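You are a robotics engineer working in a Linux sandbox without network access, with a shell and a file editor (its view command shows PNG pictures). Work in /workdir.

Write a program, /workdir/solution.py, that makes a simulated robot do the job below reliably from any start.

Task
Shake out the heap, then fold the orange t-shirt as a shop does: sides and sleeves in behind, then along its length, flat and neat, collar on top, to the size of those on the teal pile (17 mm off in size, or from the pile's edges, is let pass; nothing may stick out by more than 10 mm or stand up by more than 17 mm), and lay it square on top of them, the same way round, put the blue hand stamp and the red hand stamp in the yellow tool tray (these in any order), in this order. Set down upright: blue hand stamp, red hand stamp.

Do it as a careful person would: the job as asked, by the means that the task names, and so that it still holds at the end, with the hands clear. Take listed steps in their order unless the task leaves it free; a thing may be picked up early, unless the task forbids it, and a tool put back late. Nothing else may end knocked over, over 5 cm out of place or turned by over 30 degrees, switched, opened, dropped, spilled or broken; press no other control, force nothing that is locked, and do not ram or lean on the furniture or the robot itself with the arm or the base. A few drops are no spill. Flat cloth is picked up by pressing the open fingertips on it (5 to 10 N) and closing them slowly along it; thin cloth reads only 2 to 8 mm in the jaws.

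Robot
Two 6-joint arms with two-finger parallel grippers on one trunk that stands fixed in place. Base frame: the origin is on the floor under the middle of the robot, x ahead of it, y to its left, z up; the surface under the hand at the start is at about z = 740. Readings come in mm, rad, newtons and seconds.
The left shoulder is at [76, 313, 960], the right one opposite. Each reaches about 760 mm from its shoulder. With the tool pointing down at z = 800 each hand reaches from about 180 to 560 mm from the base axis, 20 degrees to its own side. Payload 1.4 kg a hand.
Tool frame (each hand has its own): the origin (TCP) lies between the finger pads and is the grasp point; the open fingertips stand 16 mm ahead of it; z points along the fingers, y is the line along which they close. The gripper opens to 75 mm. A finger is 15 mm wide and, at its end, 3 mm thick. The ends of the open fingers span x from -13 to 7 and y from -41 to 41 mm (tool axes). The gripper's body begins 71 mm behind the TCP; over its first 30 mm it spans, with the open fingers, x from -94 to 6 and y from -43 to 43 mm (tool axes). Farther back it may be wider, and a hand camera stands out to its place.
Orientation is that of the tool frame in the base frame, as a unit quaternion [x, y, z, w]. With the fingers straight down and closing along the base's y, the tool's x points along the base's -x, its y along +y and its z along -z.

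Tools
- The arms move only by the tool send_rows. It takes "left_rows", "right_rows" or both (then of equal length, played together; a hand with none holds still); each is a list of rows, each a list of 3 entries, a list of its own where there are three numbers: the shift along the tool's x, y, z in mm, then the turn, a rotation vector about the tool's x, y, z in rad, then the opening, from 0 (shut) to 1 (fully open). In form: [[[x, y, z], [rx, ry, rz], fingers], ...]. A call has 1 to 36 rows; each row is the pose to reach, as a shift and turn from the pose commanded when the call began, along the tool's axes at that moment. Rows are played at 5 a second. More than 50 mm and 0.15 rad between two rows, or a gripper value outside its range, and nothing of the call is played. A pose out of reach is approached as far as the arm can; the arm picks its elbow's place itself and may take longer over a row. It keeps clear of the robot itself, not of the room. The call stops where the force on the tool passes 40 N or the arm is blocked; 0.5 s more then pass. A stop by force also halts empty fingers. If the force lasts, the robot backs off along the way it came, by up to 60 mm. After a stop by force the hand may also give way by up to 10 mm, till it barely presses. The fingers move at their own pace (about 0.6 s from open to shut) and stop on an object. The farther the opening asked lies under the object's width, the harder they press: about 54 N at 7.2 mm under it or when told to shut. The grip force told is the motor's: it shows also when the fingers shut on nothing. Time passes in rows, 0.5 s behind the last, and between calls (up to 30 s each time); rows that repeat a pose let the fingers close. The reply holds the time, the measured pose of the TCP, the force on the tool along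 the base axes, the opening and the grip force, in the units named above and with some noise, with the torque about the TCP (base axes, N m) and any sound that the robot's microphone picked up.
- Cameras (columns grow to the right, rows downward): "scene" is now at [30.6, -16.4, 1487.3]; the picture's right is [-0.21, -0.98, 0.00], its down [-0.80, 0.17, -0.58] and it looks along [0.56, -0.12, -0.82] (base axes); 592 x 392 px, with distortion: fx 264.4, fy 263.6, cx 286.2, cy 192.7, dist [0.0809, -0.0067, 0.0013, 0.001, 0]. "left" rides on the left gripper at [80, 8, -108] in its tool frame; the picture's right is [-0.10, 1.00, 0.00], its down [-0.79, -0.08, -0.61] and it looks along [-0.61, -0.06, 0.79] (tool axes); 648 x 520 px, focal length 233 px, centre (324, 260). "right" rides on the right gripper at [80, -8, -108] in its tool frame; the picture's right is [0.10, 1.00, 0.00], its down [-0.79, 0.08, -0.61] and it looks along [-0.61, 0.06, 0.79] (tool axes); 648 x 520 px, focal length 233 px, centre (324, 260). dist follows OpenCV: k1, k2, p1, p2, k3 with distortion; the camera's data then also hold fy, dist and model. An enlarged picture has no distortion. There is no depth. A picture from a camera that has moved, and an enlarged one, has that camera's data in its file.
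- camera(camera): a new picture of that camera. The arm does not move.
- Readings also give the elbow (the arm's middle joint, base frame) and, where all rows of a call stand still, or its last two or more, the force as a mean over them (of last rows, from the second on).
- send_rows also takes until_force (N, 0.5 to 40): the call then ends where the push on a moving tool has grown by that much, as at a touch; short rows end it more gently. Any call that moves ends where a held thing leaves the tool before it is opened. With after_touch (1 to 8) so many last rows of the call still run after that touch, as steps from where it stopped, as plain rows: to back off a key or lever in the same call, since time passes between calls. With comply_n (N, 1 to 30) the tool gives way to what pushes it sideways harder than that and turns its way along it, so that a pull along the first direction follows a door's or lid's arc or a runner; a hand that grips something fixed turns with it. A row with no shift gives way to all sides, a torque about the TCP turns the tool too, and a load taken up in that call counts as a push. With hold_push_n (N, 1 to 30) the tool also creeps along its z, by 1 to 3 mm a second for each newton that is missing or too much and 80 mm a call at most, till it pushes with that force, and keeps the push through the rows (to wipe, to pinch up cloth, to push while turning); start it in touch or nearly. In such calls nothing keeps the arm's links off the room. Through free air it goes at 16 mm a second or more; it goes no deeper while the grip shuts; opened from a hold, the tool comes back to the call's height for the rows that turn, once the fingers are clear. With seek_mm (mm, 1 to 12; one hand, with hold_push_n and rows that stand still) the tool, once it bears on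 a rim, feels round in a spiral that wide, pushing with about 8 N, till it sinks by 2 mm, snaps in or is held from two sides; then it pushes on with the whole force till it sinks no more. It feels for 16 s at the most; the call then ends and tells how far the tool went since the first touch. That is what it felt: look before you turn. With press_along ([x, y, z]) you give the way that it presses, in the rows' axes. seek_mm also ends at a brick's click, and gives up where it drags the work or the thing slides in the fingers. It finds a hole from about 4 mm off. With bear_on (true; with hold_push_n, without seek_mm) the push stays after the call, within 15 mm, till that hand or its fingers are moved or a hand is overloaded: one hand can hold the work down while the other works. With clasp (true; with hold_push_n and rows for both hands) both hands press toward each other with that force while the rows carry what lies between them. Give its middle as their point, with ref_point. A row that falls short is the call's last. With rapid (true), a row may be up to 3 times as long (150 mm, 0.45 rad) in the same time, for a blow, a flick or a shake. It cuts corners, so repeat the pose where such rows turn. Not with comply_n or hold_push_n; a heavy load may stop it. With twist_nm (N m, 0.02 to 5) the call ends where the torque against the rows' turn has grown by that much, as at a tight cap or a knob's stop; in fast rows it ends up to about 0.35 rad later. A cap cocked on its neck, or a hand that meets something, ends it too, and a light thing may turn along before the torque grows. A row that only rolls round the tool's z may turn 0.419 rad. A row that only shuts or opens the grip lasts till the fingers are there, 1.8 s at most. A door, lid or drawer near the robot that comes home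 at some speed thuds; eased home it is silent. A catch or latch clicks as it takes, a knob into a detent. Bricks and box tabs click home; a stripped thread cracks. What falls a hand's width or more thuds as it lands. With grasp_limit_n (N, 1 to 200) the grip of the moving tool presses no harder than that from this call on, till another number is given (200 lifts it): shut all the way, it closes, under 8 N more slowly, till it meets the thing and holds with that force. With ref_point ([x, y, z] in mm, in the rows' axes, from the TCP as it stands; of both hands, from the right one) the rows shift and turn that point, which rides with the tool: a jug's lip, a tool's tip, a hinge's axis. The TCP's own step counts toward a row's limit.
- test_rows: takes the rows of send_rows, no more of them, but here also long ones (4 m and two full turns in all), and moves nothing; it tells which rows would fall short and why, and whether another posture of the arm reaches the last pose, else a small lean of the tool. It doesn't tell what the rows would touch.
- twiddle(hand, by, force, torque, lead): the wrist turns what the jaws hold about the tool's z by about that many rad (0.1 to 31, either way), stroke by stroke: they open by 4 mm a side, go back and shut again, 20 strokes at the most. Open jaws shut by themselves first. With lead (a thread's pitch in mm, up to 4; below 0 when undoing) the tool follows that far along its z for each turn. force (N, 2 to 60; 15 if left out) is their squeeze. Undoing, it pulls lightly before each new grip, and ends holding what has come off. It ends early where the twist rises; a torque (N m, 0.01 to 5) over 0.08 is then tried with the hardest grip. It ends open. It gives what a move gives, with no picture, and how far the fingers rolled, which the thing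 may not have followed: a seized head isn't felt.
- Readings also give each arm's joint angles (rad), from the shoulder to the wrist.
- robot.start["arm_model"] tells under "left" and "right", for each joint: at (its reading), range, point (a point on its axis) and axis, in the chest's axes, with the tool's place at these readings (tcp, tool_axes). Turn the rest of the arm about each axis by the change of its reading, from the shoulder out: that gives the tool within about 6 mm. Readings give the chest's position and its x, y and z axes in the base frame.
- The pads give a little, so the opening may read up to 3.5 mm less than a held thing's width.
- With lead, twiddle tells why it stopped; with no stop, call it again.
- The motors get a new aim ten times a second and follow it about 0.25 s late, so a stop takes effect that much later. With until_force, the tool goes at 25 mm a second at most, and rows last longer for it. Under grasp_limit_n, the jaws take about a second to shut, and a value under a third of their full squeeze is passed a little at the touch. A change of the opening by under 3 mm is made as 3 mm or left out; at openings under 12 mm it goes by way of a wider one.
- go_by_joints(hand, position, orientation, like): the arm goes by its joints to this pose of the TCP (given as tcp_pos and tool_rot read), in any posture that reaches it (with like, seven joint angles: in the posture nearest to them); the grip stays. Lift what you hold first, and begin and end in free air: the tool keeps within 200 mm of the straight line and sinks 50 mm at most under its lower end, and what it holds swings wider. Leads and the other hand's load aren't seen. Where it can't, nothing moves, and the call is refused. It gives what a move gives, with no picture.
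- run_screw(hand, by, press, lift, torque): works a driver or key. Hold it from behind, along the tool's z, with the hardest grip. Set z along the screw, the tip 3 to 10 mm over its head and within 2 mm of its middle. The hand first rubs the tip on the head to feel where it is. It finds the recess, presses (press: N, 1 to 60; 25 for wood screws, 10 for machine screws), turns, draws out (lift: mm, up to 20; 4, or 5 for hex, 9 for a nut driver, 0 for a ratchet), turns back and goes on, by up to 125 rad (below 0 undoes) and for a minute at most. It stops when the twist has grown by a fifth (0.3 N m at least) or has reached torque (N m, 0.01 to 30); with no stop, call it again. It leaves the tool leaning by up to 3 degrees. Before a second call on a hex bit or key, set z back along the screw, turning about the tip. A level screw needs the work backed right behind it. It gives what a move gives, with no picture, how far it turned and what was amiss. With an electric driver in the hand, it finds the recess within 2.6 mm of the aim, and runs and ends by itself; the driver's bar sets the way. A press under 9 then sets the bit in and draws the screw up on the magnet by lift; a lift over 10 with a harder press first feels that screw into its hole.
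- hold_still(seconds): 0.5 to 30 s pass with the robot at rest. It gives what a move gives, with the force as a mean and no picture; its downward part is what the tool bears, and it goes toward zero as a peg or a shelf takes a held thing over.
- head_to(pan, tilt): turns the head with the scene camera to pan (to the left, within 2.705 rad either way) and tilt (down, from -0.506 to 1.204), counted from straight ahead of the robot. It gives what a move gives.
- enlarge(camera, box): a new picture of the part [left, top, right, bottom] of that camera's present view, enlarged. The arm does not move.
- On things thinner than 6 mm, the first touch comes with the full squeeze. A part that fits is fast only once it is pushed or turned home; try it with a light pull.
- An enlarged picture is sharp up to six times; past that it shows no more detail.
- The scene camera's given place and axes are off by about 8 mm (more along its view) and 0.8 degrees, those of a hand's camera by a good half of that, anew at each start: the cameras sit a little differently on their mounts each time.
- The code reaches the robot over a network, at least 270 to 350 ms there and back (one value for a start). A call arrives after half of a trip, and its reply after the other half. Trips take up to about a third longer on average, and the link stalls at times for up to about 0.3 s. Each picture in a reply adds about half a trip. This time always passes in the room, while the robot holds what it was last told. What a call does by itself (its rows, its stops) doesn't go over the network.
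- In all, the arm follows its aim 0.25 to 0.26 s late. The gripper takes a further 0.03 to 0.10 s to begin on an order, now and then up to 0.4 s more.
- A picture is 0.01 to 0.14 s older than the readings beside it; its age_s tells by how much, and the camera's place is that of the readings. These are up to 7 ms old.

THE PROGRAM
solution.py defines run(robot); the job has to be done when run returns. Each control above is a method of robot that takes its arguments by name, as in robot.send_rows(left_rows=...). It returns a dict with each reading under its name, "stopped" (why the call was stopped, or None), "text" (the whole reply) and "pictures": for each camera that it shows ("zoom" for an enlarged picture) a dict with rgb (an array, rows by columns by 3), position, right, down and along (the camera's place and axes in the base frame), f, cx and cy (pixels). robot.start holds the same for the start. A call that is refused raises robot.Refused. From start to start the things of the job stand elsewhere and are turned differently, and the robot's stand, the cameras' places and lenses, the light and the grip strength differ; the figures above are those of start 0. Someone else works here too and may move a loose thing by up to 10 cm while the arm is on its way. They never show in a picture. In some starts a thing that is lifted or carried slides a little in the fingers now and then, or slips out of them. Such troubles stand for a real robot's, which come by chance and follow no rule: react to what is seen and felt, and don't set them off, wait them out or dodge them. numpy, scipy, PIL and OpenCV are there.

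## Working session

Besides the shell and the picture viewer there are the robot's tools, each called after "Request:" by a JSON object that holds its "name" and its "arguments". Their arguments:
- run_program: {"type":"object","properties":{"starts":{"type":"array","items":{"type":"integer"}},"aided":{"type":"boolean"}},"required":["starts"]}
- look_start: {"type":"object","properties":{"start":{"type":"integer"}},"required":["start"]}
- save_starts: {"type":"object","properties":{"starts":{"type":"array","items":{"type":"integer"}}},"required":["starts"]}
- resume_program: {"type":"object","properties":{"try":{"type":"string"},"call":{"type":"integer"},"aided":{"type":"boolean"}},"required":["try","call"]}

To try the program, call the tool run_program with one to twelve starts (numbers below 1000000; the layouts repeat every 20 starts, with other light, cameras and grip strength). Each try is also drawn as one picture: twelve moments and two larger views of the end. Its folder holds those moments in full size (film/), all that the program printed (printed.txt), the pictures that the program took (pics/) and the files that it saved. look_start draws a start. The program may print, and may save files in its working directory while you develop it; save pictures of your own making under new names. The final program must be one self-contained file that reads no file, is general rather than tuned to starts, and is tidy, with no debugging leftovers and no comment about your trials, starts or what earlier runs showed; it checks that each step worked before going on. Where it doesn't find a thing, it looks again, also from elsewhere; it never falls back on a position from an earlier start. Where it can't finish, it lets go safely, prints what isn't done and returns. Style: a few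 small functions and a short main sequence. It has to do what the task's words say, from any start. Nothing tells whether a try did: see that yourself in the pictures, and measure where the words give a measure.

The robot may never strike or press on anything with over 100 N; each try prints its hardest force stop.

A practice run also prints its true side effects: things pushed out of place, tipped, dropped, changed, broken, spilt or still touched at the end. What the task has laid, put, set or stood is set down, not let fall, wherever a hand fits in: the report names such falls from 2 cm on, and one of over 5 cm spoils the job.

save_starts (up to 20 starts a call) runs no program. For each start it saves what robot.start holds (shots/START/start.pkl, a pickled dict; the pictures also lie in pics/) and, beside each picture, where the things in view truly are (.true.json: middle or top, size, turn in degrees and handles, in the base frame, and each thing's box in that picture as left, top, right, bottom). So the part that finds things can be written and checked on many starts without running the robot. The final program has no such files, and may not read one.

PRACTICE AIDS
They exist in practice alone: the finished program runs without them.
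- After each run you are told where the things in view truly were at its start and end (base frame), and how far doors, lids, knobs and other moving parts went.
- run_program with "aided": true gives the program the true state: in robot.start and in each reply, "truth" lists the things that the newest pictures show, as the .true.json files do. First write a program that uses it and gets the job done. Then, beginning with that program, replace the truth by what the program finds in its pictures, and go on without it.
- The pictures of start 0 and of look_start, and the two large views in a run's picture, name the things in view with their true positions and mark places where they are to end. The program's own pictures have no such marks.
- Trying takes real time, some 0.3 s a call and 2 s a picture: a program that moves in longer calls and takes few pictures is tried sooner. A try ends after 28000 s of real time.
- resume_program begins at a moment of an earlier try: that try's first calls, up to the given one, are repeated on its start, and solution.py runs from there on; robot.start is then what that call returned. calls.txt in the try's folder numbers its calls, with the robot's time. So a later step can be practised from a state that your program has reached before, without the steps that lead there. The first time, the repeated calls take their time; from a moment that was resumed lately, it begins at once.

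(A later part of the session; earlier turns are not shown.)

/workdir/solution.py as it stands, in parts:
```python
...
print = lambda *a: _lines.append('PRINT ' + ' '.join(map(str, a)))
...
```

View /workdir/tmp/s.png

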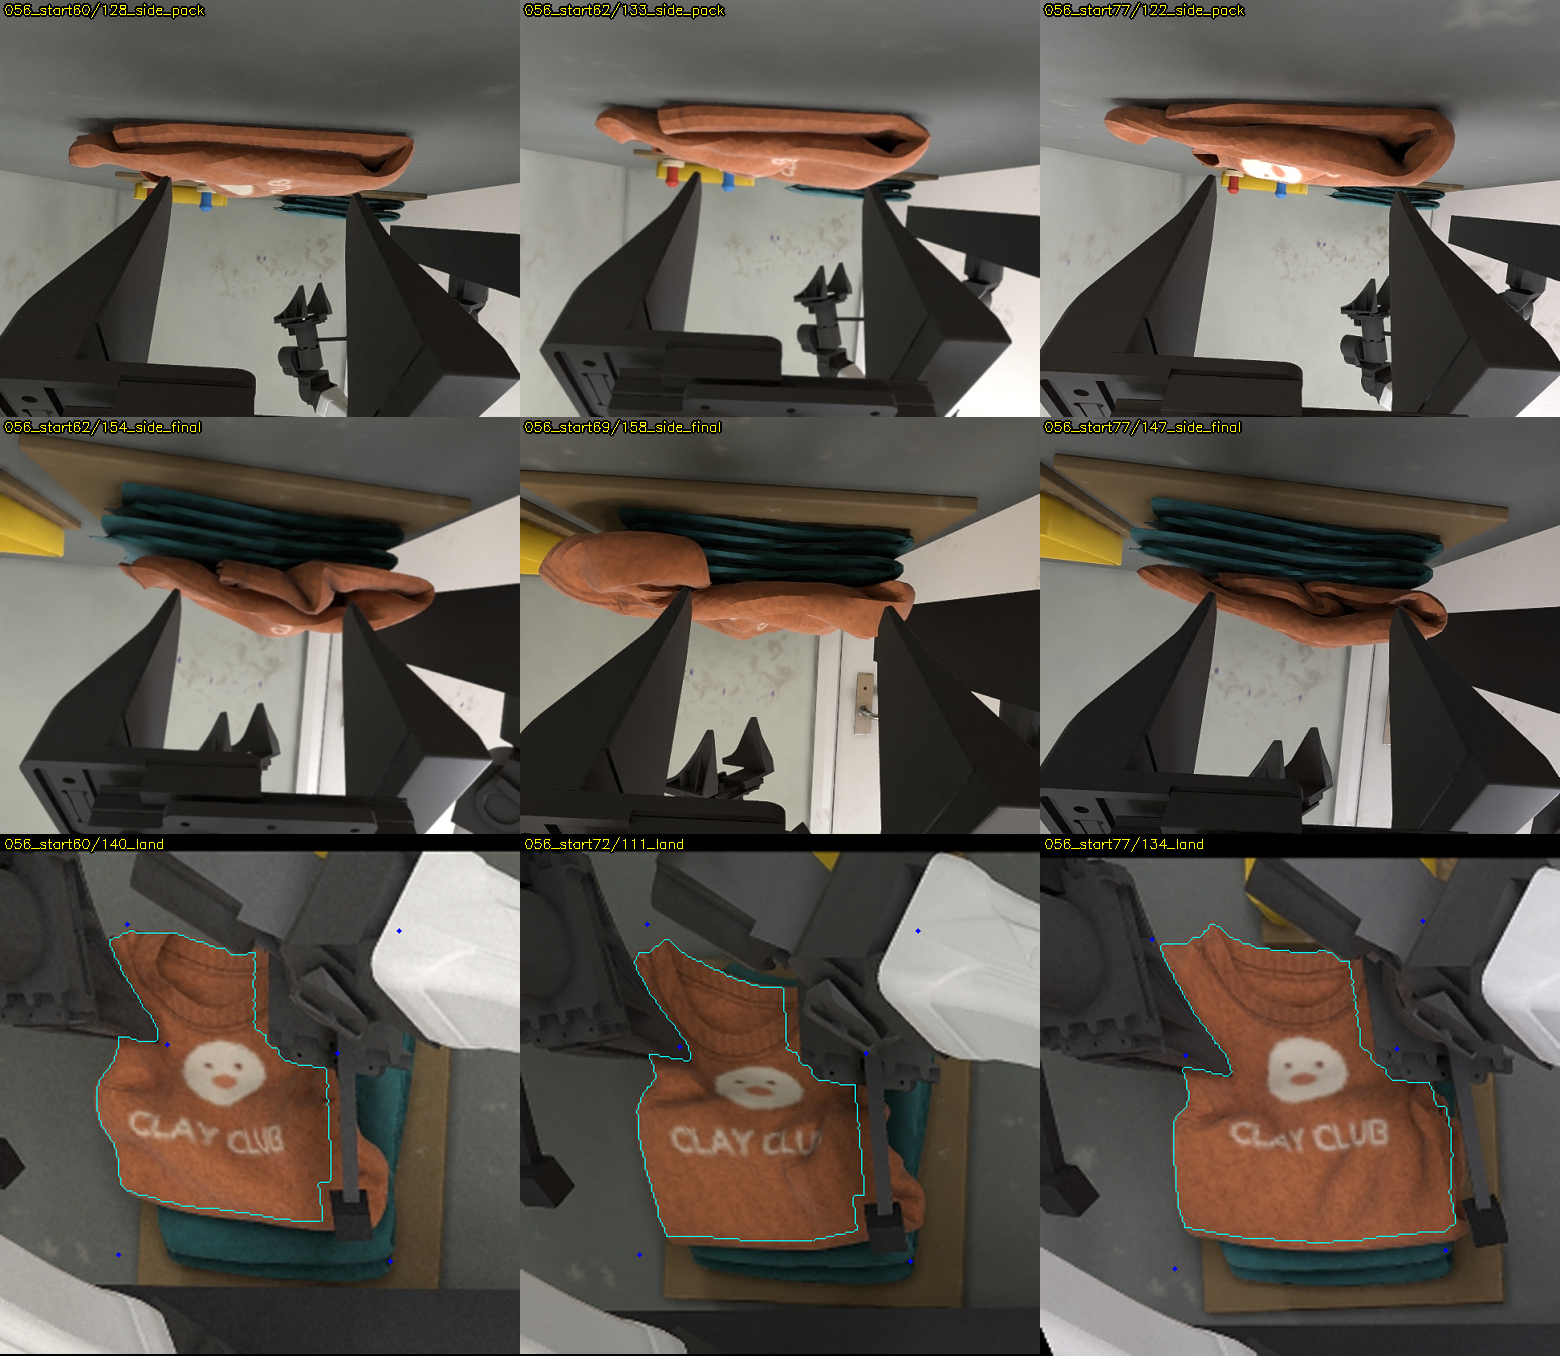

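```bash
cd /workdir; ls -t exp tmp | head -60 | tr '\n' ' '; echo; ls runs | cut -c1-3 | uniq -c | awk '{printf "%s:%s ",$2,$1}'; echo; for r in 049_start12 050_start0 051_start12 052_start12 053_start12; do echo "== $r"; ls runs/$r/*.png | xargs -n1 basename | sed 's/^[0-9]*_//; s/.png//' | uniq | tr '\n' ' ' | cut -c1-400; echo; done; grep -l "def " runs/0[234]*/solution.py | wc -l; grep -ho "^def [a-z_]*" runs/0[1234]*/solution.py | sort | uniq -c | sort -rn | awk '{printf "%s ",$3}' | tr ' ' '\n' | grep -i "pile\|pack\|length\|strip\|carry\|lay\|fold\|flip" | tr '\n' ' '
```

```text
tmp: s.png ev2.py dry6.py e2.py stereo.py e1.py src_055 pk.py ev.py ortest.py dry5.py lint.py e55.py facetest.py tt3.py tt2.py traytest.py src_054 tilt.py comp.pkl comp2.py fin.py dry3.py tc.py dry4.py comp.py press.py src_048 hemtest2.py w.py hemtest.py coll.py far.py src_047 ed.py sum.sh s1.png lg.sh o.png dry2.py off1.py col.py m.py d3.py hc.py d2.py crop.py batch.sh d1.py dry.py fitarm.py fitplate.py last.sh geo.py sheet.py sheet1.png sheet0.png  exp: 
002:1 003:1 004:4 005:12 006:1 007:1 008:1 009:1 010:1 011:12 012:1 013:8 014:1 015:1 016:1 017:1 018:1 019:1 020:1 021:1 022:1 023:1 024:1 025:1 026:1 027:1 028:1 029:1 030:1 031:1 032:1 033:1 034:1 035:1 036:1 037:8 038:6 039:8 040:8 041:9 042:1 043:12 044:9 045:1 046:1 047:12 048:12 049:1 050:1 051:1 052:1 053:1 054:12 055:12 056:12 
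== 049_start12
pinch strip pinch strip pinch strip film 

== 050_start0
film 

== 051_start12
pinch strip pinch strip pinch strip film 

== 052_start12
pinch strip raised film 

== 053_start12
pinch strip raised z_raised z_over pack z_pack film 

105
flip lift_pack lay_on_pile lay_flat fold_sleeve fold_length find_pile layout fold_hem_sides take_strip_end strip length lay_down fold_corner fold 
```

```bash
cd /workdir; for r in $(ls -d runs/0{2,3,4}*| awk -F'[/_]' '!s[$2]++'); do echo -n "$(basename $r): "; python3 - "$r" <<'E'
import sys,re
s=open(sys.argv[1]+'/solution.py').read()
print(' '.join(x for x in re.findall(r'^def (\w+)',s,re.M) if re.search('pile|pack|length|strip|carry|flip|fold',x)))
E
done | uniq -f1; grep -n "def take_strip_end" -B1 -A75 $(grep -l "def take_strip_end" runs/0*/solution.py | tail -1) | cut -c1-170 | head -110
```

```text
020_start18: flip flip flip strip length
028_start18: flip flip flip strip length fold18
037_start0: 
038_start1: fold_hem_sides fold_sleeve fold_length find_pile lift_pack lay_on_pile
045_start12: fold_sleeve fold_length find_pile lift_pack lay_on_pile
047_start0: fold_sleeve take_strip_end fold_length find_pile lift_pack lay_on_pile
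048_start0: fold_sleeve fold_corner take_strip_end fold_length find_pile lift_pack lay_on_pile
049_start12: fold_sleeve fold_corner fold_length find_pile lift_pack lay_on_pile
747-
748:def take_strip_end(rig, frame):
749-    """Pinches both hem corners of the strip, flaps and all; gives the strip's frame after that."""
750-    def corners(view):
751-        strip = frame.fitted(view.edge, np.arange(60, 381, 20))
752-        hem = np.median(strip.span(view.edge, 0, vec(-20, 0, 20))[:, 1])
753-        right, left = np.median(strip.span(view.edge, 1, hem - vec(20, 30, 40)), 0)
754-        draw(view, "strip", [strip.at(0, 0), strip.at(436, 0)]); note("strip", strip.origin, strip.angle, "hem", hem, "\n", strip.span(view.edge, 1, np.arange(40, hem
755-        return pinch_poses({hand: (strip.at(hem - 9, v), SIDE[hand] * strip.axes[1])
756-                            for hand, v in zip(SIDE, (left - 16, right + 16))}, 0.05)
757-
758-    pinch(rig, corners, 48, (2.5, 12), CLOTH + 7, guided=False)
759-    rig.move(rig.shifted(vec(-5 * frame.axes[0], 30), rows=2), REST)
760-    view = look(rig, heights=(CLOTH + 7,))
761-    frame = frame.fitted(view.edge, np.arange(60, 261, 20))
762-    draw(view, "held", [frame.at(0, 0), frame.at(436, 0), rig.place("left"), rig.place("right")]); tell(); note("held", [frame.local(rig.place(hand)[:2]) for hand in 
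763-    return frame
764-
765-
766-def fold_length(rig, frame, way="B"):
767-    """Carries the strip's hem over and lays it just short of the collar."""
768-    frame = take_strip_end(rig, frame)
769-    start = {hand: frame.local(rig.goal(hand)[:2]) for hand in SIDE}
770-    end = 2 * PACK[0] + 24 - np.mean([u for u, _ in start.values()])
771-
772-    def carried(hand, share, z, roll):
773-        side = SIDE[hand]
774-        u, v = start[hand] + (vec(end, side * 68) - start[hand]) * share
775-        for part in np.arange(roll, -0.01, -0.02):
776-            yaw = frame.angle - side * {"A": 0.75 + 1.55 * part, "B": 0.6 + 2.1 * part, "C": 0.6 + 0.7 * part}[way]
777-            lean = {"A": 0.7 * along(yaw), "B": (0.65 + 0.25 * roll**2) * along(frame.angle - side * (0.75 + 0.8 * min(1, 2 * roll))),
778-                    "C": 0.6 * along(frame.angle - side * (0.7 + 1.3 * roll))}[way]
779-            if share < 0.6 or posture(hand, frame.at(u, v, z), down(yaw, lean))[0] > 0.2 and hand_clearance(frame.at(u - 12, v, z), down(yaw, lean)) > 10:
780-                break
781-        return Goal(frame.at(u, v, z), down(yaw, lean))
782-
783-    rig.move(*[{hand: carried(hand, *stage) for hand in SIDE} for stage in (
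784-        (0.03, 785, 0), (0.15, 815, 0), (0.5, 820, 0.1), (0.72, 810, 0.5), (0.85, 795, 0.8), (0.95, 782, 1), (1, 770, 1))], REST)
785-    note("fold end", end, [(frame.local(rig.place(hand)[:2]), round(rig.place(hand)[2])) for hand in SIDE]); zoom(rig, "z_over", frame.at(120, 0), 150)  #dbg
786-    check_hold(rig)
787-
788-    def away(u, v, z, roll=None, **pace):
789-        return {**{hand: Goal(rig.goal(hand) + vec(vec(u, side * v) @ frame.axes, z), roll and carried(hand, 0.7, 800, roll).turn)
790-                   for hand, side in SIDE.items()}, **pace}
791-
792-    sweep = {"A": (-16, 4, 8), "B": (-14, 22, 12), "C": (-34, 4, 4)}[way]
793-    rig.move({hand: Goal(gap=26) for hand in SIDE}, away(*sweep, rows=3), away(sweep[0] + 8, sweep[1] + 4, 55), away(70, 30, 150, 0.3),
794-             {hand: parked(hand) for hand in SIDE})
795-    return frame
796-
797-
798-# ---------------------------------------------------------------- laying it on the pile
799-
800-def find_pile(rig):
801-    """The frame of the pile's top shirt, whose collar points away from the robot."""
802-    view = look(rig, "teal", PILE_LAYERS, STOCK_AREA)
803-    frame = Frame(view.middle + (PACK[0] / 2, 0), np.pi).fitted(view.edge, np.arange(50, 191, 10))
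804-    frame = Frame(frame.at(-7, 3), frame.angle + 0.015)        # the lower shirt shows at two of the top one's edges
805-    draw(view, "pile", [frame.at(0, 0), frame.at(229, 0)], [view.edge]); note("pile", frame.at(114.5, 0), frame.angle - np.pi, frame.span(view.edge, 0, [-50, 0, 50]).
806-    return frame
807-
808-
809-def shoulder_turn(hand, angle, tip):
810-    """Jaws that close along the shirt and lean in from its sides, so that the two hands have room."""
811-    yaw = angle - SIDE[hand] * np.pi / 2
812-    return down(yaw, 0.5 * along(yaw) + tip * along(angle))
813-
814-
815-def lift_pack(rig, frame):
816-    """Pinches all layers at the shoulders and lifts the pack so that it hangs with its front to the robot."""
817-    view = look(rig, heights=(CLOTH + 11,))
818-    frame = frame.fitted(view.edge, np.arange(60, 191, 10))
819-    length = np.median(frame.span(view.edge, 0, np.arange(-60, 61, 15))[:, 1])
820-    draw(view, "pack", [frame.at(0, 0), frame.at(length, 0)]); tell(); note("pack", frame.origin, frame.angle, "length", frame.span(view.edge, 0, np.arange(-75, 76, 1
821-
822-    def shoulders(view):
823-        nonlocal frame
```

```bash
cd /workdir; wc -l src/*.py exp/e6.py build.py; cat src/a_core.py
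```

```text
  282 src/a_core.py
  266 src/b_see.py
  294 src/c_shake.py
  185 src/d_fold.py
   65 src/dev.py
  152 src/e_stamps.py
   56 src/f_main.py
   23 exp/e6.py
    6 build.py
 1329 total
"""Shake out the orange t-shirt, fold it, lay it on the teal pile and stand both stamps in the tray.

Lengths are in mm. Places are those of the fingertips, in the base frame as the head camera sees it.
"""
import contextlib
import re
from collections import namedtuple

import cv2
import numpy as np
from scipy import ndimage, optimize, stats
from scipy.spatial.transform import Rotation as Rot

SIDE = {"left": 1, "right": -1}
SHOULDER = {"left": np.array([60.0, 300, 960]), "right": np.array([60.0, -300, 960])}
TIP = np.array([-2.0, 0, 16])                   # fingertips in the tool frame
CAMERA = np.array([80.0, 0, -108])              # hand camera in the tool frame
OPEN = 75.0
TABLE, CLOTH, PILE_TOP = 740.0, 744.0, 790.0    # heights
MAT, HANDLE, KNOB = 749.0, 779.0, 786.0         # heights of a stamp's foot, its handle's middle and its knob
TRAY_FLOOR, TRAY_RIM = 753.0, 779.0
PACK, TRAY = (229, 189), (170, 130)             # length and width of a folded shirt and of the tray
PILE_LAYERS, PILE_AREA = (759, 782), 36100      # heights of the pile's two shirts, area that both cover
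WORK_AREA = (170, 790, -420, 260)               # x from, x to, y from, y to
STOCK_AREA = (170, 790, 60, 580)
WHOLE_TABLE = (170, 900, -420, 800)

Goal = namedtuple("Goal", "place turn gap", defaults=(None, None, None))
REST = {"rows": 1}


class Mishap(Exception):
    """A step did not come out as it should."""


def vec(*parts):
    return np.hstack(parts).astype(float)


def unit(v):
    return np.asarray(v, float) / np.linalg.norm(v)


def along(angle):
    return vec(np.cos(angle), np.sin(angle))


def bearing(v):
    return np.arctan2(v[1], v[0])


def leftward(v):
    return vec(-v[1], v[0])


# ---------------------------------------------------------------- what the arms can reach

def leaning(v):
    """Rotation that swings fingers which point down toward v, by |v| rad."""
    return Rot.from_rotvec([v[1], -v[0], 0])


def down(yaw=0.0, lean=(0, 0)):
    return leaning(lean) * Rot.from_euler("z", yaw) * Rot.from_euler("y", np.pi)


def outward(hand, place):
    return unit(place[:2] - SHOULDER[hand][:2])


def posture(hand, place, turn):
    """The room (rad) left to the nearest joint limit, and the places of elbow and wrist joints."""
    x, y, z = turn.as_matrix().T
    wrist = place - 42 * x - 182.4 * z
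    out = vec(outward(hand, wrist), 0)
    side = vec(leftward(out), 0)
    pitch = np.arctan2(z @ out, -z[2])
    knuckle = wrist - 73.7 * (np.sin(pitch) * out - vec(0, 0, np.cos(pitch)))
    root = SHOULDER[hand] + 20 * out
    far, high = (knuckle - root) @ out, (knuckle - root)[2]
    span, upper, fore = np.hypot(far, high), 264.0, 252.2
    bend = np.pi + 0.24 - np.arccos(np.clip((upper**2 + fore**2 - span**2) / (2 * upper * fore), -1, 1))
    lift = np.arctan2(far, high) - np.arccos(np.clip((upper**2 + span**2 - fore**2) / (2 * upper * span), -1, 1))
    level = side - z * (z @ side)
    room = min((514 - span) / 200, 2.0 - abs(bearing(out)), lift + 1.536, 2.06 - lift, 3.054 - bend,
               1.536 - abs(np.pi - pitch - lift - bend), 1.536 - abs(np.arcsin(np.clip(z @ side, -1, 1))),
               2.06 - abs(np.arctan2(level @ x, level @ y)))
    return room, (root + upper * (np.sin(lift) * out + vec(0, 0, np.cos(lift))), knuckle, wrist)


def reachable(hand, place, turn, room=0.04):
    """The turn, leaned away from the shoulder no more than the arm needs to get there."""
    out, best = outward(hand, place), (-9, turn)
    for lean in np.arange(0, 1.9, 0.02):
        leaned = leaning(lean * out) * turn
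        left = posture(hand, place, leaned)[0]
        if left > room:
            return leaned
        best = max(best, (left, leaned), key=lambda option: option[0])
    return best[1]


def pressing(hand, place, turn, force):
    """How far beyond a place the soft joints have to aim, to press down on it with that force and not slide."""
    elbow, knuckle, wrist = posture(hand, place, turn)[1]
    side = vec(leftward(outward(hand, wrist)), 0)
    joints = ((0.003, SHOULDER[hand], (0, 0, 1)), (0.011, SHOULDER[hand], side), (0.024, knuckle, side), (0.064, wrist, unit(wrist - knuckle)))
    swings = [(give / 1000, np.cross(axis, place - pivot)) for give, pivot, axis in joints]
    return -force * sum(give * swing[2] * swing for give, swing in swings) - (0, 0, 2)


def hand_clearance(place, turn):
    """Distance of gripper and hand camera from the robot's base plate and the table."""
    parts = np.array([(*CAMERA, 16), (6, 54, -69, 0), (6, -54, -69, 0), (-94, 43, -71, 0),
                      (-94, -43, -71, 0), (-44, 0, -130, 30), (-44, 0, -166, 30)], float)
    x, _, z = (place + turn.apply(parts[:, :3] - TIP)).T
    return (np.minimum(np.maximum(x - 175, z - 853), z - TABLE) - parts[:, 3]).min()


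def arm_clearance(left, right):
    """Distance between the two arms, each given as (place, turn)."""
    def links(hand, place, turn):
        x, _, z = turn.as_matrix().T
        elbow, knuckle, wrist = posture(hand, place, turn)[1]
        palm = place - 42 * x - 95 * z
        ends = np.array([(elbow, knuckle), (knuckle, wrist), (wrist, palm), (palm, place - 25 * z),
                         (place + 82 * x - 124 * z, place + 30 * x - 110 * z)])
        return ends[:, :1] + (ends[:, 1:] - ends[:, :1]) * np.linspace(0, 1, 8)[:, None]
    radius = vec(75, 85, 60, 25, 30)
    apart = links("left", *left)[:, None, :, None] - links("right", *right)[None, :, None, :]
    return (np.linalg.norm(apart, axis=-1).min((2, 3)) - radius[:, None] - radius).min()


def pinch_options(hand, spot, line, dip):
    """Ways (cost, pose) to stand both fingertips on the table, closing as nearly as may be along the line."""
    place, facing, options = vec(spot, TABLE), bearing(outward(hand, spot)), []
    for skew in np.arange(-1.5, 1.51, 0.1):
        outer = along(bearing(line) + skew)
        yaw = facing + (bearing(outer) - facing) % np.pi - np.pi / 2
        for lean in (0, 0.25, -0.25, 0.5, -0.5, 0.7):
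            turn = reachable(hand, place, down(yaw, lean * along(yaw) - dip * outer), 0.08)
            jaw, clear = turn.apply([0, 1, 0]), hand_clearance(place, turn)
            if posture(hand, place, turn)[0] > 0.07 and abs(jaw[2] * np.sign(jaw[:2] @ outer) + dip) < 0.07 and clear > 5:
                options.append((abs(skew) + 0.3 * abs(lean) + 0.02 * max(0, 35 - clear) + 0.15 * max(0, 20 - clear), (place + (0, 0, 60), turn)))
    if not options:
        raise Mishap("the cloth lies out of reach")
    return sorted(options, key=lambda option: option[0])[:30]


def pinch_turns(rig, spots, dip):
    """For {hand: (spot, closing line)} the turns {hand: turn} that keep the arms apart."""
    left, right = (pinch_options(hand, spots[hand][0] + rig.offset[hand][:2], spots[hand][1], dip) if hand in spots
                   else [(0, rig.reading(hand))] for hand in SIDE)
    _, *poses = min(((a + b + 0.04 * max(0, 25 - arm_clearance(one, two)), one, two) for a, one in left for b, two in right),
                    key=lambda option: option[0])
    return {hand: turn for hand, (_, turn) in zip(SIDE, poses)}


# ---------------------------------------------------------------- moving

def blend(a, b, share):
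    return Goal(a.place + (b.place - a.place) * share,
                a.turn * Rot.from_rotvec((a.turn.inv() * b.turn).as_rotvec() * share), b.gap)


def row_count(a, b, step, swing):
    return max(int(np.ceil(max(np.linalg.norm(a[hand].place - b[hand].place) / step,
                               (a[hand].turn.inv() * b[hand].turn).magnitude() / swing, 1e-6))) for hand in a)


def rows_between(a, b, speed):
    parts = row_count(a, b, 47 * speed, 0.145 * speed)
    return [{hand: blend(a[hand], b[hand], (i + 1) / parts) for hand in a} for i in range(parts)]


class Rig:
    """The robot, moved to absolute fingertip goals, and what has been learned about its cameras."""

    def __init__(self, robot):
        self.robot, self.state = robot, robot.start
        self.offset = {hand: np.zeros(3) for hand in SIDE}      # arm readings less head camera's view
        self.mount = {hand: np.zeros(3) for hand in SIDE}       # error of a hand camera's place
        self.nearer = 0.0                                       # error of the head camera's place along its view
        self.grey = {}                                          # each camera's colour of grey
        self.misses = dict.fromkeys(SIDE, 0)                    # pinches that caught nothing
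        self.aim = {hand: Goal(*self.reading(hand), OPEN) for hand in SIDE}
        self.wish = {hand: self.aim[hand].turn for hand in SIDE}

    def call(self, name, **arguments):
        try:
            reply = getattr(self.robot, name)(**arguments)
        except self.robot.Refused as refusal:
            raise Mishap(f"{name} was refused: {refusal}") from refusal
        if "left_tcp_pos" in reply:
            self.state = reply
        return reply

    def reading(self, hand):
        turn = Rot.from_quat(self.state[hand + "_tool_rot"])
        return self.state[hand + "_tcp_pos"] + turn.apply(TIP), turn

    def place(self, hand):
        return self.reading(hand)[0] - self.offset[hand]

    def goal(self, hand):
        return self.aim[hand].place - self.offset[hand]

    def gap(self, hand):
        return self.state[hand + "_finger_gap"]

    def shifted(self, shift, hands=SIDE, **pace):
        return {**{hand: Goal(self.goal(hand) + shift) for hand in hands}, **pace}

    def start_afresh(self, hand, gap):
        self.aim[hand] = Goal(*self.reading(hand), gap)
        self.wish[hand] = self.aim[hand].turn

    def catch_up(self, hand):
        """In free air: takes up the robot's own aim again, which a stop may have set somewhere else."""
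        if np.linalg.norm(self.place(hand) - self.goal(hand)) > 13:
            note("catch up", hand, self.place(hand) - self.goal(hand))  #dbg
            self.start_afresh(hand, self.aim[hand].gap)

    def plan(self, legs, hands, speed):
        now = {hand: self.aim[hand]._replace(turn=self.wish[hand]) for hand in hands}
        rows = [{hand: self.aim[hand] for hand in hands}]
        for leg in legs:
            end = dict(now)
            for hand in set(leg) & set(hands):
                place, turn, gap = leg[hand]
                end[hand] = Goal(now[hand].place if place is None else place + self.offset[hand],
                                 now[hand].turn if turn is None else turn, now[hand].gap if gap is None else gap)
            count = max(leg.get("rows", 1), row_count(now, end, leg.get("step", 46), 0.145 * speed))
            for i in range(1, count + 1):
                row = {hand: blend(now[hand], end[hand], i / count) for hand in hands}
                rows += rows_between(rows[-1], {hand: goal._replace(turn=reachable(hand, *goal[:2])) for hand, goal in row.items()}, speed)
            now = end
        self.wish.update({hand: now[hand].turn for hand in hands})
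        return rows[1:]

    def send(self, rows, rapid):
        """Plays the rows; gives how many were played, and by how much the last of them fell short."""
        arguments, shut = {"rapid": True} if rapid else {}, [hand for hand in SIDE if self.aim[hand].gap == 0]
        for hand in rows[0]:
            start, back = self.aim[hand].place, self.aim[hand].turn.inv()
            arguments[hand + "_rows"] = [[(back.apply(place - turn.apply(TIP) - start) + TIP).tolist(), (back * turn).as_rotvec().tolist(), gap / OPEN]
                                         for place, turn, gap in (row[hand] for row in rows)]
        reply = self.call("send_rows", **arguments)
        short = re.search(r"\(row (\d+):.*?short by ([\d.]+) mm", reply["text"])
        played = int(short[1]) if short else len(rows)
        self.aim.update(rows[played - 1])
        show(self, list(rows[0]))  #dbg
        if reply["stopped"]:
            for hand in SIDE:
                self.start_afresh(hand, 0 if hand in shut and self.gap(hand) < 25 else min(OPEN, self.gap(hand)))
            raise Mishap(f"a move was {reply['stopped']}")
        if short:
            self.aim.update({hand: Goal(*self.reading(hand), self.aim[hand].gap) for hand in rows[0]})
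        return played, 1 + float(short[2]) if short else 0

    def move(self, *legs, rapid=False):
        """Goes through the legs: {hand: Goal}, with "step" (mm a row) or "rows" (at least) for the pace."""
        hands, speed, shortfall = [hand for hand in SIDE if any(hand in leg for leg in legs)], 3 if rapid else 1, 0
        rows = self.plan(legs, hands, speed)
        while rows:
            rows = rows_between({hand: self.aim[hand] for hand in hands}, rows[0], speed) + rows[1:]
            played, short = self.send(rows[:36], rapid)
            rows, shortfall = rows[played:], shortfall + (short and 6 + short)
            if shortfall > 36:
                self.wish.update({hand: self.aim[hand].turn for hand in hands})
                raise Mishap("a place is out of the arm's reach")


def parked(hand):
    place = vec(305, SIDE[hand] * 400, 965) if hand == "right" else vec(310, 540, 965)
    return Goal(place, down(bearing(outward(hand, place)), 0.3 * outward(hand, place)), OPEN)


def park(rig, hands=SIDE):
    rig.move({hand: parked(hand) for hand in hands})
```

```bash
cd /workdir; cat src/b_see.py
```

```text
# ---------------------------------------------------------------- seeing

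COLOURS = {     # tests on log(red / green) and log(green / blue)
    "orange": lambda a, b: (a > 0.25) & (a > b) & (a < 0.9) & (b > 0.03),
    "teal": lambda a, b: (a < -0.25) & (b > -0.22) & (b < 0.15),
    "yellow": lambda a, b: (b > 0.9) & (a > 0) & (a < 0.45),
    "blue": lambda a, b: (a < -0.15) & (b < -0.25),
    "red": lambda a, b: (a > 0.45) & (b < 0.4 * a),
}


def log_colour(rgb):
    light = np.log(cv2.GaussianBlur(rgb.astype(np.float32), (0, 0), 0.8) + 4)
    return light[..., :2] - light[..., 1:], light[..., 1]


def grey_of(rgb):
    tint, light = log_colour(rgb)
    return np.median(tint[(np.abs(tint).max(-1) < 0.25) & (light > np.percentile(light, 30))], 0)


def project(picture, points):
    ray = np.asarray(points, float) - picture["position"]
    depth = np.maximum(ray @ picture["along"], 1e-3)
    x, y = ray @ picture["right"] / depth, ray @ picture["down"] / depth
    if picture.get("dist") is not None:
        (k1, k2, p1, p2, k3), r = picture["dist"], x * x + y * y
        gain = 1 + k1 * r + k2 * r**2 + k3 * r**3
        x, y = x * gain + 2 * p1 * x * y + p2 * (r + 2 * x * x), y * gain + p1 * (r + 2 * y * y) + 2 * p2 * x * y
    return np.stack([picture["cx"] + picture["f"] * x, picture["cy"] + picture.get("fy", picture["f"]) * y], -1)


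def largest(mask):
    count, labels, sizes, _ = cv2.connectedComponentsWithStats(mask.astype(np.uint8))
    return labels == 1 + sizes[1:, cv2.CC_STAT_AREA].argmax() if count > 1 else mask


class Map:
    """A picture as seen from above on the plane at height z; rows run along x and columns along y."""
    CELL = 1.5

    def __init__(self, picture, area, z):
        self.picture, self.origin, self.z = picture, vec(area[0], area[2]), z
        self.xy = np.stack(np.meshgrid(np.arange(*area[:2], self.CELL), np.arange(*area[2:], self.CELL), indexing="ij"), -1)
        self.pixel = project(picture, np.dstack([self.xy, np.full(self.xy.shape[:2], z)])).astype(np.float32)
        self.seen = self.warp(picture.get("free", np.ones(picture["rgb"].shape[:2]))) > 0.5
        tint, light = log_colour(picture["rgb"])
        self.tint, self.light = np.moveaxis(tint - picture["grey"], -1, 0), self.warp(light)

    def warp(self, layer):
        return cv2.remap(layer.astype(np.float32), self.pixel, None, cv2.INTER_LINEAR)

    def mask(self, colour):
        return self.warp(COLOURS[colour](*self.tint)) > 0.5

    def thing(self, colour):
        """The largest patch of that colour, without its holes."""
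        return ndimage.binary_fill_holes(largest(ndimage.binary_opening(self.mask(colour) & self.seen, np.ones((2, 2)))))

    def area(self, mask):
        return mask.sum() * self.CELL**2

    def sample(self, layer, points):
        cells = np.moveaxis((points - self.origin) / self.CELL, -1, 0)
        return ndimage.map_coordinates(layer.astype(np.float32), cells, order=1)

    def outline(self, mask):
        contours = cv2.findContours(mask.astype(np.uint8), cv2.RETR_EXTERNAL, cv2.CHAIN_APPROX_NONE)[0]
        return self.origin + max(contours, key=len)[:, 0, ::-1] * self.CELL


def around(spot, reach):
    return spot[0] - reach, spot[0] + reach, spot[1] - reach, spot[1] + reach


def head_picture(rig, area, heights=(TABLE, PILE_TOP)):
    corners = project(rig.scene, [(x, y, z) for x in area[:2] for y in area[2:] for z in heights])
    size = vec(rig.scene["rgb"].shape[1::-1]) - 1
    box = vec(np.clip(corners.min(0), 0, size), np.clip(corners.max(0), 0, size)).astype(int).tolist()
    picture = rig.call("enlarge", camera="scene", box=box)["pictures"]["zoom"]
    return {**picture, "grey": rig.grey.get("scene"), "position": picture["position"] + rig.nearer * rig.scene["along"]}


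def hand_picture(rig, hand):
    """The hand camera's picture in the head camera's frame, with the part that the gripper leaves free."""
    picture = rig.call("camera", camera=hand)["pictures"][hand]
    turn = rig.reading(hand)[1]
    picture = {**picture, "grey": rig.grey.get(hand), "free": np.ones(picture["rgb"].shape[:2], np.uint8),
               "position": picture["position"] + turn.apply(rig.mount[hand]) - rig.offset[hand]}
    half = rig.gap(hand) / 2
    shapes = [[(x, side * (half + y), z) for x, y, z in ((8, -2, 19), (8, 7, 19), (-14, -2, 19), (12, -3, -72),
                                                         (12, 45, -72), (-40, -3, -72), (-40, 45, -72))] for side in (1, -1)]
    for shape in shapes:
        pixels = project(picture, rig.place(hand) + turn.apply(np.array(shape) - TIP))
        cv2.fillConvexPoly(picture["free"], cv2.convexHull(pixels.astype(np.int32)), 0)
    picture["free"][int(picture["cy"] + 0.3 * picture["f"]):] = 0
    return picture


def fingertip_pixel(picture, expected):
    """The point of the dark finger that reaches up into the picture near the expected pixel."""
    left, top = np.round(expected).astype(int) - 28
    patch = cv2.GaussianBlur(picture["rgb"].max(-1).astype(np.float32), (0, 0), 0.8)[top:top + 74, left:left + 57]
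    rows, columns = np.nonzero(largest(patch < np.mean(np.percentile(patch, [8, 75]))))
    return vec(left + columns[rows <= rows.min() + 2].mean(), top + rows.min())


def calibrate_hand(rig, hand):
    """Sets the hand camera's place right by the two fingertips; False where they do not show clearly."""
    picture, turn = hand_picture(rig, hand), rig.reading(hand)[1]
    rig.grey[hand] = grey_of(picture["rgb"][:int(picture["cy"])])
    tips = rig.place(hand) + turn.apply([vec(4, side * (rig.gap(hand) / 2 + 2.5), 16) - TIP for side in (1, -1)])
    seen = [fingertip_pixel(picture, pixel) for pixel in project(picture, tips)]
    fit = optimize.least_squares(lambda shift: (project(picture, tips - shift) - seen).ravel(), np.zeros(3))
    note("tips", hand, fit.x, fit.fun)  #dbg
    if np.abs(fit.fun).max() > 1.6 or np.linalg.norm(fit.x) > 22:
        return False
    rig.mount[hand] += turn.inv().apply(fit.x)
    return True


def aim_head(rig, pan):
    rig.call("head_to", pan=pan, tilt=1.05)
    rig.scene = rig.call("camera", camera="scene")["pictures"]["scene"]


def calibrate(rig):
    """Sets the hand cameras right over bare table, and the head camera's distance by the pile's known size."""
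    hands = list(SIDE)
    for x, y in ((440, 0), (480, -50), (380, 30)):
        if hands:
            rig.move({hand: Goal(vec(x, y + (30 if hand == "left" else -200), 950), down(), OPEN) for hand in hands}, REST)
            hands = [hand for hand in hands if not calibrate_hand(rig, hand)]
    park(rig)
    aim_head(rig, 0.0)
    rig.grey["scene"] = grey_of(head_picture(rig, WORK_AREA)["rgb"])
    pile = look(rig, "teal", PILE_LAYERS, STOCK_AREA)
    scale = np.sqrt(pile.area(pile.shape) / PILE_AREA)
    rig.nearer = np.clip((1 - 1 / scale) * (PILE_TOP - rig.scene["position"][2]) / rig.scene["along"][2], -60, 60)
    note("scale", f"{scale:.3f}", rig.nearer)  #dbg


def look(rig, colour="orange", heights=(CLOTH,), area=WORK_AREA, least=8000):
    """Map with the largest thing of a colour, cut to what it covers at all the heights; else it looks about."""
    for pan in (None, 0.4, -0.4, 0.0):
        if pan is not None:
            area = WHOLE_TABLE
            aim_head(rig, pan)
        picture = head_picture(rig, area)
        views = [Map(picture, area, z) for z in heights]
        view = views[-1]
        view.shape = np.logical_and.reduce([layer.thing(colour) for layer in views])
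        if view.area(view.shape) > least:
            view.edge, view.middle = view.outline(view.shape), view.xy[view.shape].mean(0)
            return view
    raise Mishap(f"nothing {colour} is to be seen")


def shift_seen(rig, hand, view, spot, spread=28, reach=36):
    """How far from the head camera's view the hand camera sees the shirt round the spot, and the share that differs."""
    close = Map(hand_picture(rig, hand), around(spot, 2 * spread + reach), CLOTH)
    border = int(reach / Map.CELL)
    cells = close.xy[border:-border, border:-border]
    weight = np.exp(-((cells - spot)**2).sum(-1) / (2 * spread**2)).astype(np.float32)
    known = close.seen.astype(np.float32)
    agree = cv2.matchTemplate((2 * close.mask("orange").astype(np.float32) - 1) * known,
                              (2 * view.sample(view.shape, cells) - 1) * weight, cv2.TM_CCORR)
    total = cv2.matchTemplate(known, weight, cv2.TM_CCORR)
    differ = np.where(total > 0.3 * weight.sum(), 0.5 - 0.5 * agree / np.maximum(total, 1), 1)
    shifts = (np.moveaxis(np.indices(differ.shape), 0, -1) - border) * Map.CELL
    best = np.unravel_index((differ + 0.03 * (shifts**2).sum(-1) / reach**2).argmin(), differ.shape)
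    note("register", hand, shifts[best], "differ", f"{differ[best]:.3f}", "offset", rig.offset[hand], "hand off spot", rig.place(hand)[:2] - spot - shifts[best])  #dbg
    draw(close, "reg" + hand[0], [spot + shifts[best], rig.place(hand)], [view.edge + shifts[best]], 2)  #dbg
    return shifts[best], differ[best]


def white_print(view):
    """What shows of the badge and the lettering on the shirt's front, in the rows from the cloth's near edge on."""
    redness, band = view.warp(view.tint[0]), np.abs(view.xy[..., 1] - view.middle[1]) < 90
    white = band & (redness < 0.7 * np.median(redness[view.shape])) & (view.light > np.median(view.light[view.shape]) + 0.2)
    rows = np.flatnonzero((view.shape & band).any(1))
    return white[rows[0]:rows[-1]]


def lettering_up(view):
    """Whether the long line of lettering shows beyond the badge, as on a front whose top edge is turned under."""
    white = white_print(view)
    rows = np.flatnonzero(white.sum(1) > 4)
    note("lettering", len(rows) and (white[rows[rows > rows[-1] - 20]].any(0).sum() * Map.CELL, rows[-1] * Map.CELL))  #dbg
    return len(rows) > 0 and rows[-1] * Map.CELL > 30 and white[rows[rows > rows[-1] - 20]].any(0).sum() * Map.CELL > 75


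class Frame:
    """Shirt coordinates: u runs from the collar's peaks toward the hem, v to the left of that."""

    def __init__(self, origin, angle):
        self.origin, self.angle = origin, angle
        self.axes = np.array([along(angle), leftward(along(angle))])

    def at(self, u, v, *z):
        return vec(self.origin + vec(u, v) @ self.axes, *z)

    def local(self, points):
        return (points - self.origin) @ self.axes.T

    def moved(self, u, v, angle=0.0, pivot=0.0):
        """This frame shifted along its own axes and turned about the point u = pivot of its middle line."""
        return Frame(self.at(pivot + u, v) - pivot * along(self.angle + angle), self.angle + angle)

    def span(self, edge, axis, stations):
        """Least and greatest u (axis 0) or v (axis 1) of an outline, at each station of the other coordinate."""
        points = self.local(edge)
        cuts = [points[np.abs(points[:, 1 - axis] - station) < 3, axis] for station in stations]
        if any(len(cut) == 0 for cut in cuts):
            raise Mishap("the shirt does not lie as expected")
        return np.array([(cut.min(), cut.max()) for cut in cuts])

    def fitted(self, edge, stations):
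        """This frame moved onto the outline: midway between its sides at the stations, and to its collar."""
        frame = self
        for _ in range(2):
            slope, middle = stats.theilslopes(frame.span(edge, 1, stations).mean(1), stations, method="joint")[:2]
            frame = frame.moved(0, middle, np.arctan(slope))
            frame = frame.moved(np.mean([frame.span(edge, 0, side * np.arange(30, 71, 5))[:, 0].min() for side in (1, -1)]), 0)
        return frame


def farthest(edge, near, direction, within):
    points = edge[np.linalg.norm(edge - near, axis=1) < within]
    if len(points) == 0:
        raise Mishap("the cloth is not where it was left")
    return points[points @ direction > (points @ direction).max() - 1.5].mean(0)


def find_hem(view):
    """The left and right corner and the outward normal of a far edge that is as long and square as the hem; or None."""
    best = (0.0, None, None)
    deep, wide = np.meshgrid(np.arange(-72, 25, 6.0), np.arange(-180, 181, 6.0), indexing="ij")
    inside, outside = (deep < -10) & (np.abs(wide) < 142), (deep > 10) | (np.abs(wide) > 172)
    corner, points = 1 + 3 * (np.abs(wide) > 110), view.edge[::6]
    for first in points:
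        for second in points[(np.abs(np.linalg.norm(points - first, axis=1) - 305) < 25) & (points[:, 1] < first[1] - 230)]:
            across = unit(first - second)
            cloth = view.sample(view.shape, (first + second) / 2 - deep[..., None] * leftward(across) + wide[..., None] * across)
            score = min(np.average(cloth[inside], weights=corner[inside]), 1 - np.average(cloth[outside], weights=corner[outside]))
            best = max(best, (score, first, second), key=lambda found: found[0])
    score, first, second = best
    note("hem score", f"{score:.3f}", first, second)  #dbg
    if score < 0.93:
        return None
    across = unit(first - second)
    out = -leftward(across)
    return farthest(view.edge, first, unit(out + across), 35), farthest(view.edge, second, unit(out - across), 35), out


def stitched(view, left, right, out):
    """Whether the dark line of the hem's seam runs along both halves of that edge, so that it is not tucked under."""
    depth = np.arange(-45, 16.0)
    cuts = (left + (right - left) * np.linspace(0.08, 0.92, 60)[:, None])[:, None] + depth[:, None] * out
    cuts = cuts + ndimage.gaussian_filter1d(view.sample(view.shape, cuts).sum(1) - 45, 3, mode="nearest")[:, None, None] * out
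    dip = view.sample(view.light, cuts) - (view.sample(view.light, cuts + 4 * out) + view.sample(view.light, cuts - 4 * out)) / 2
    halves = np.median(dip.reshape(2, 30, -1), 1)[:, (depth > -28) & (depth < -8)].min(1)
    note("stitch", (halves * 100).round())  #dbg
    return halves.max() < -0.035
```

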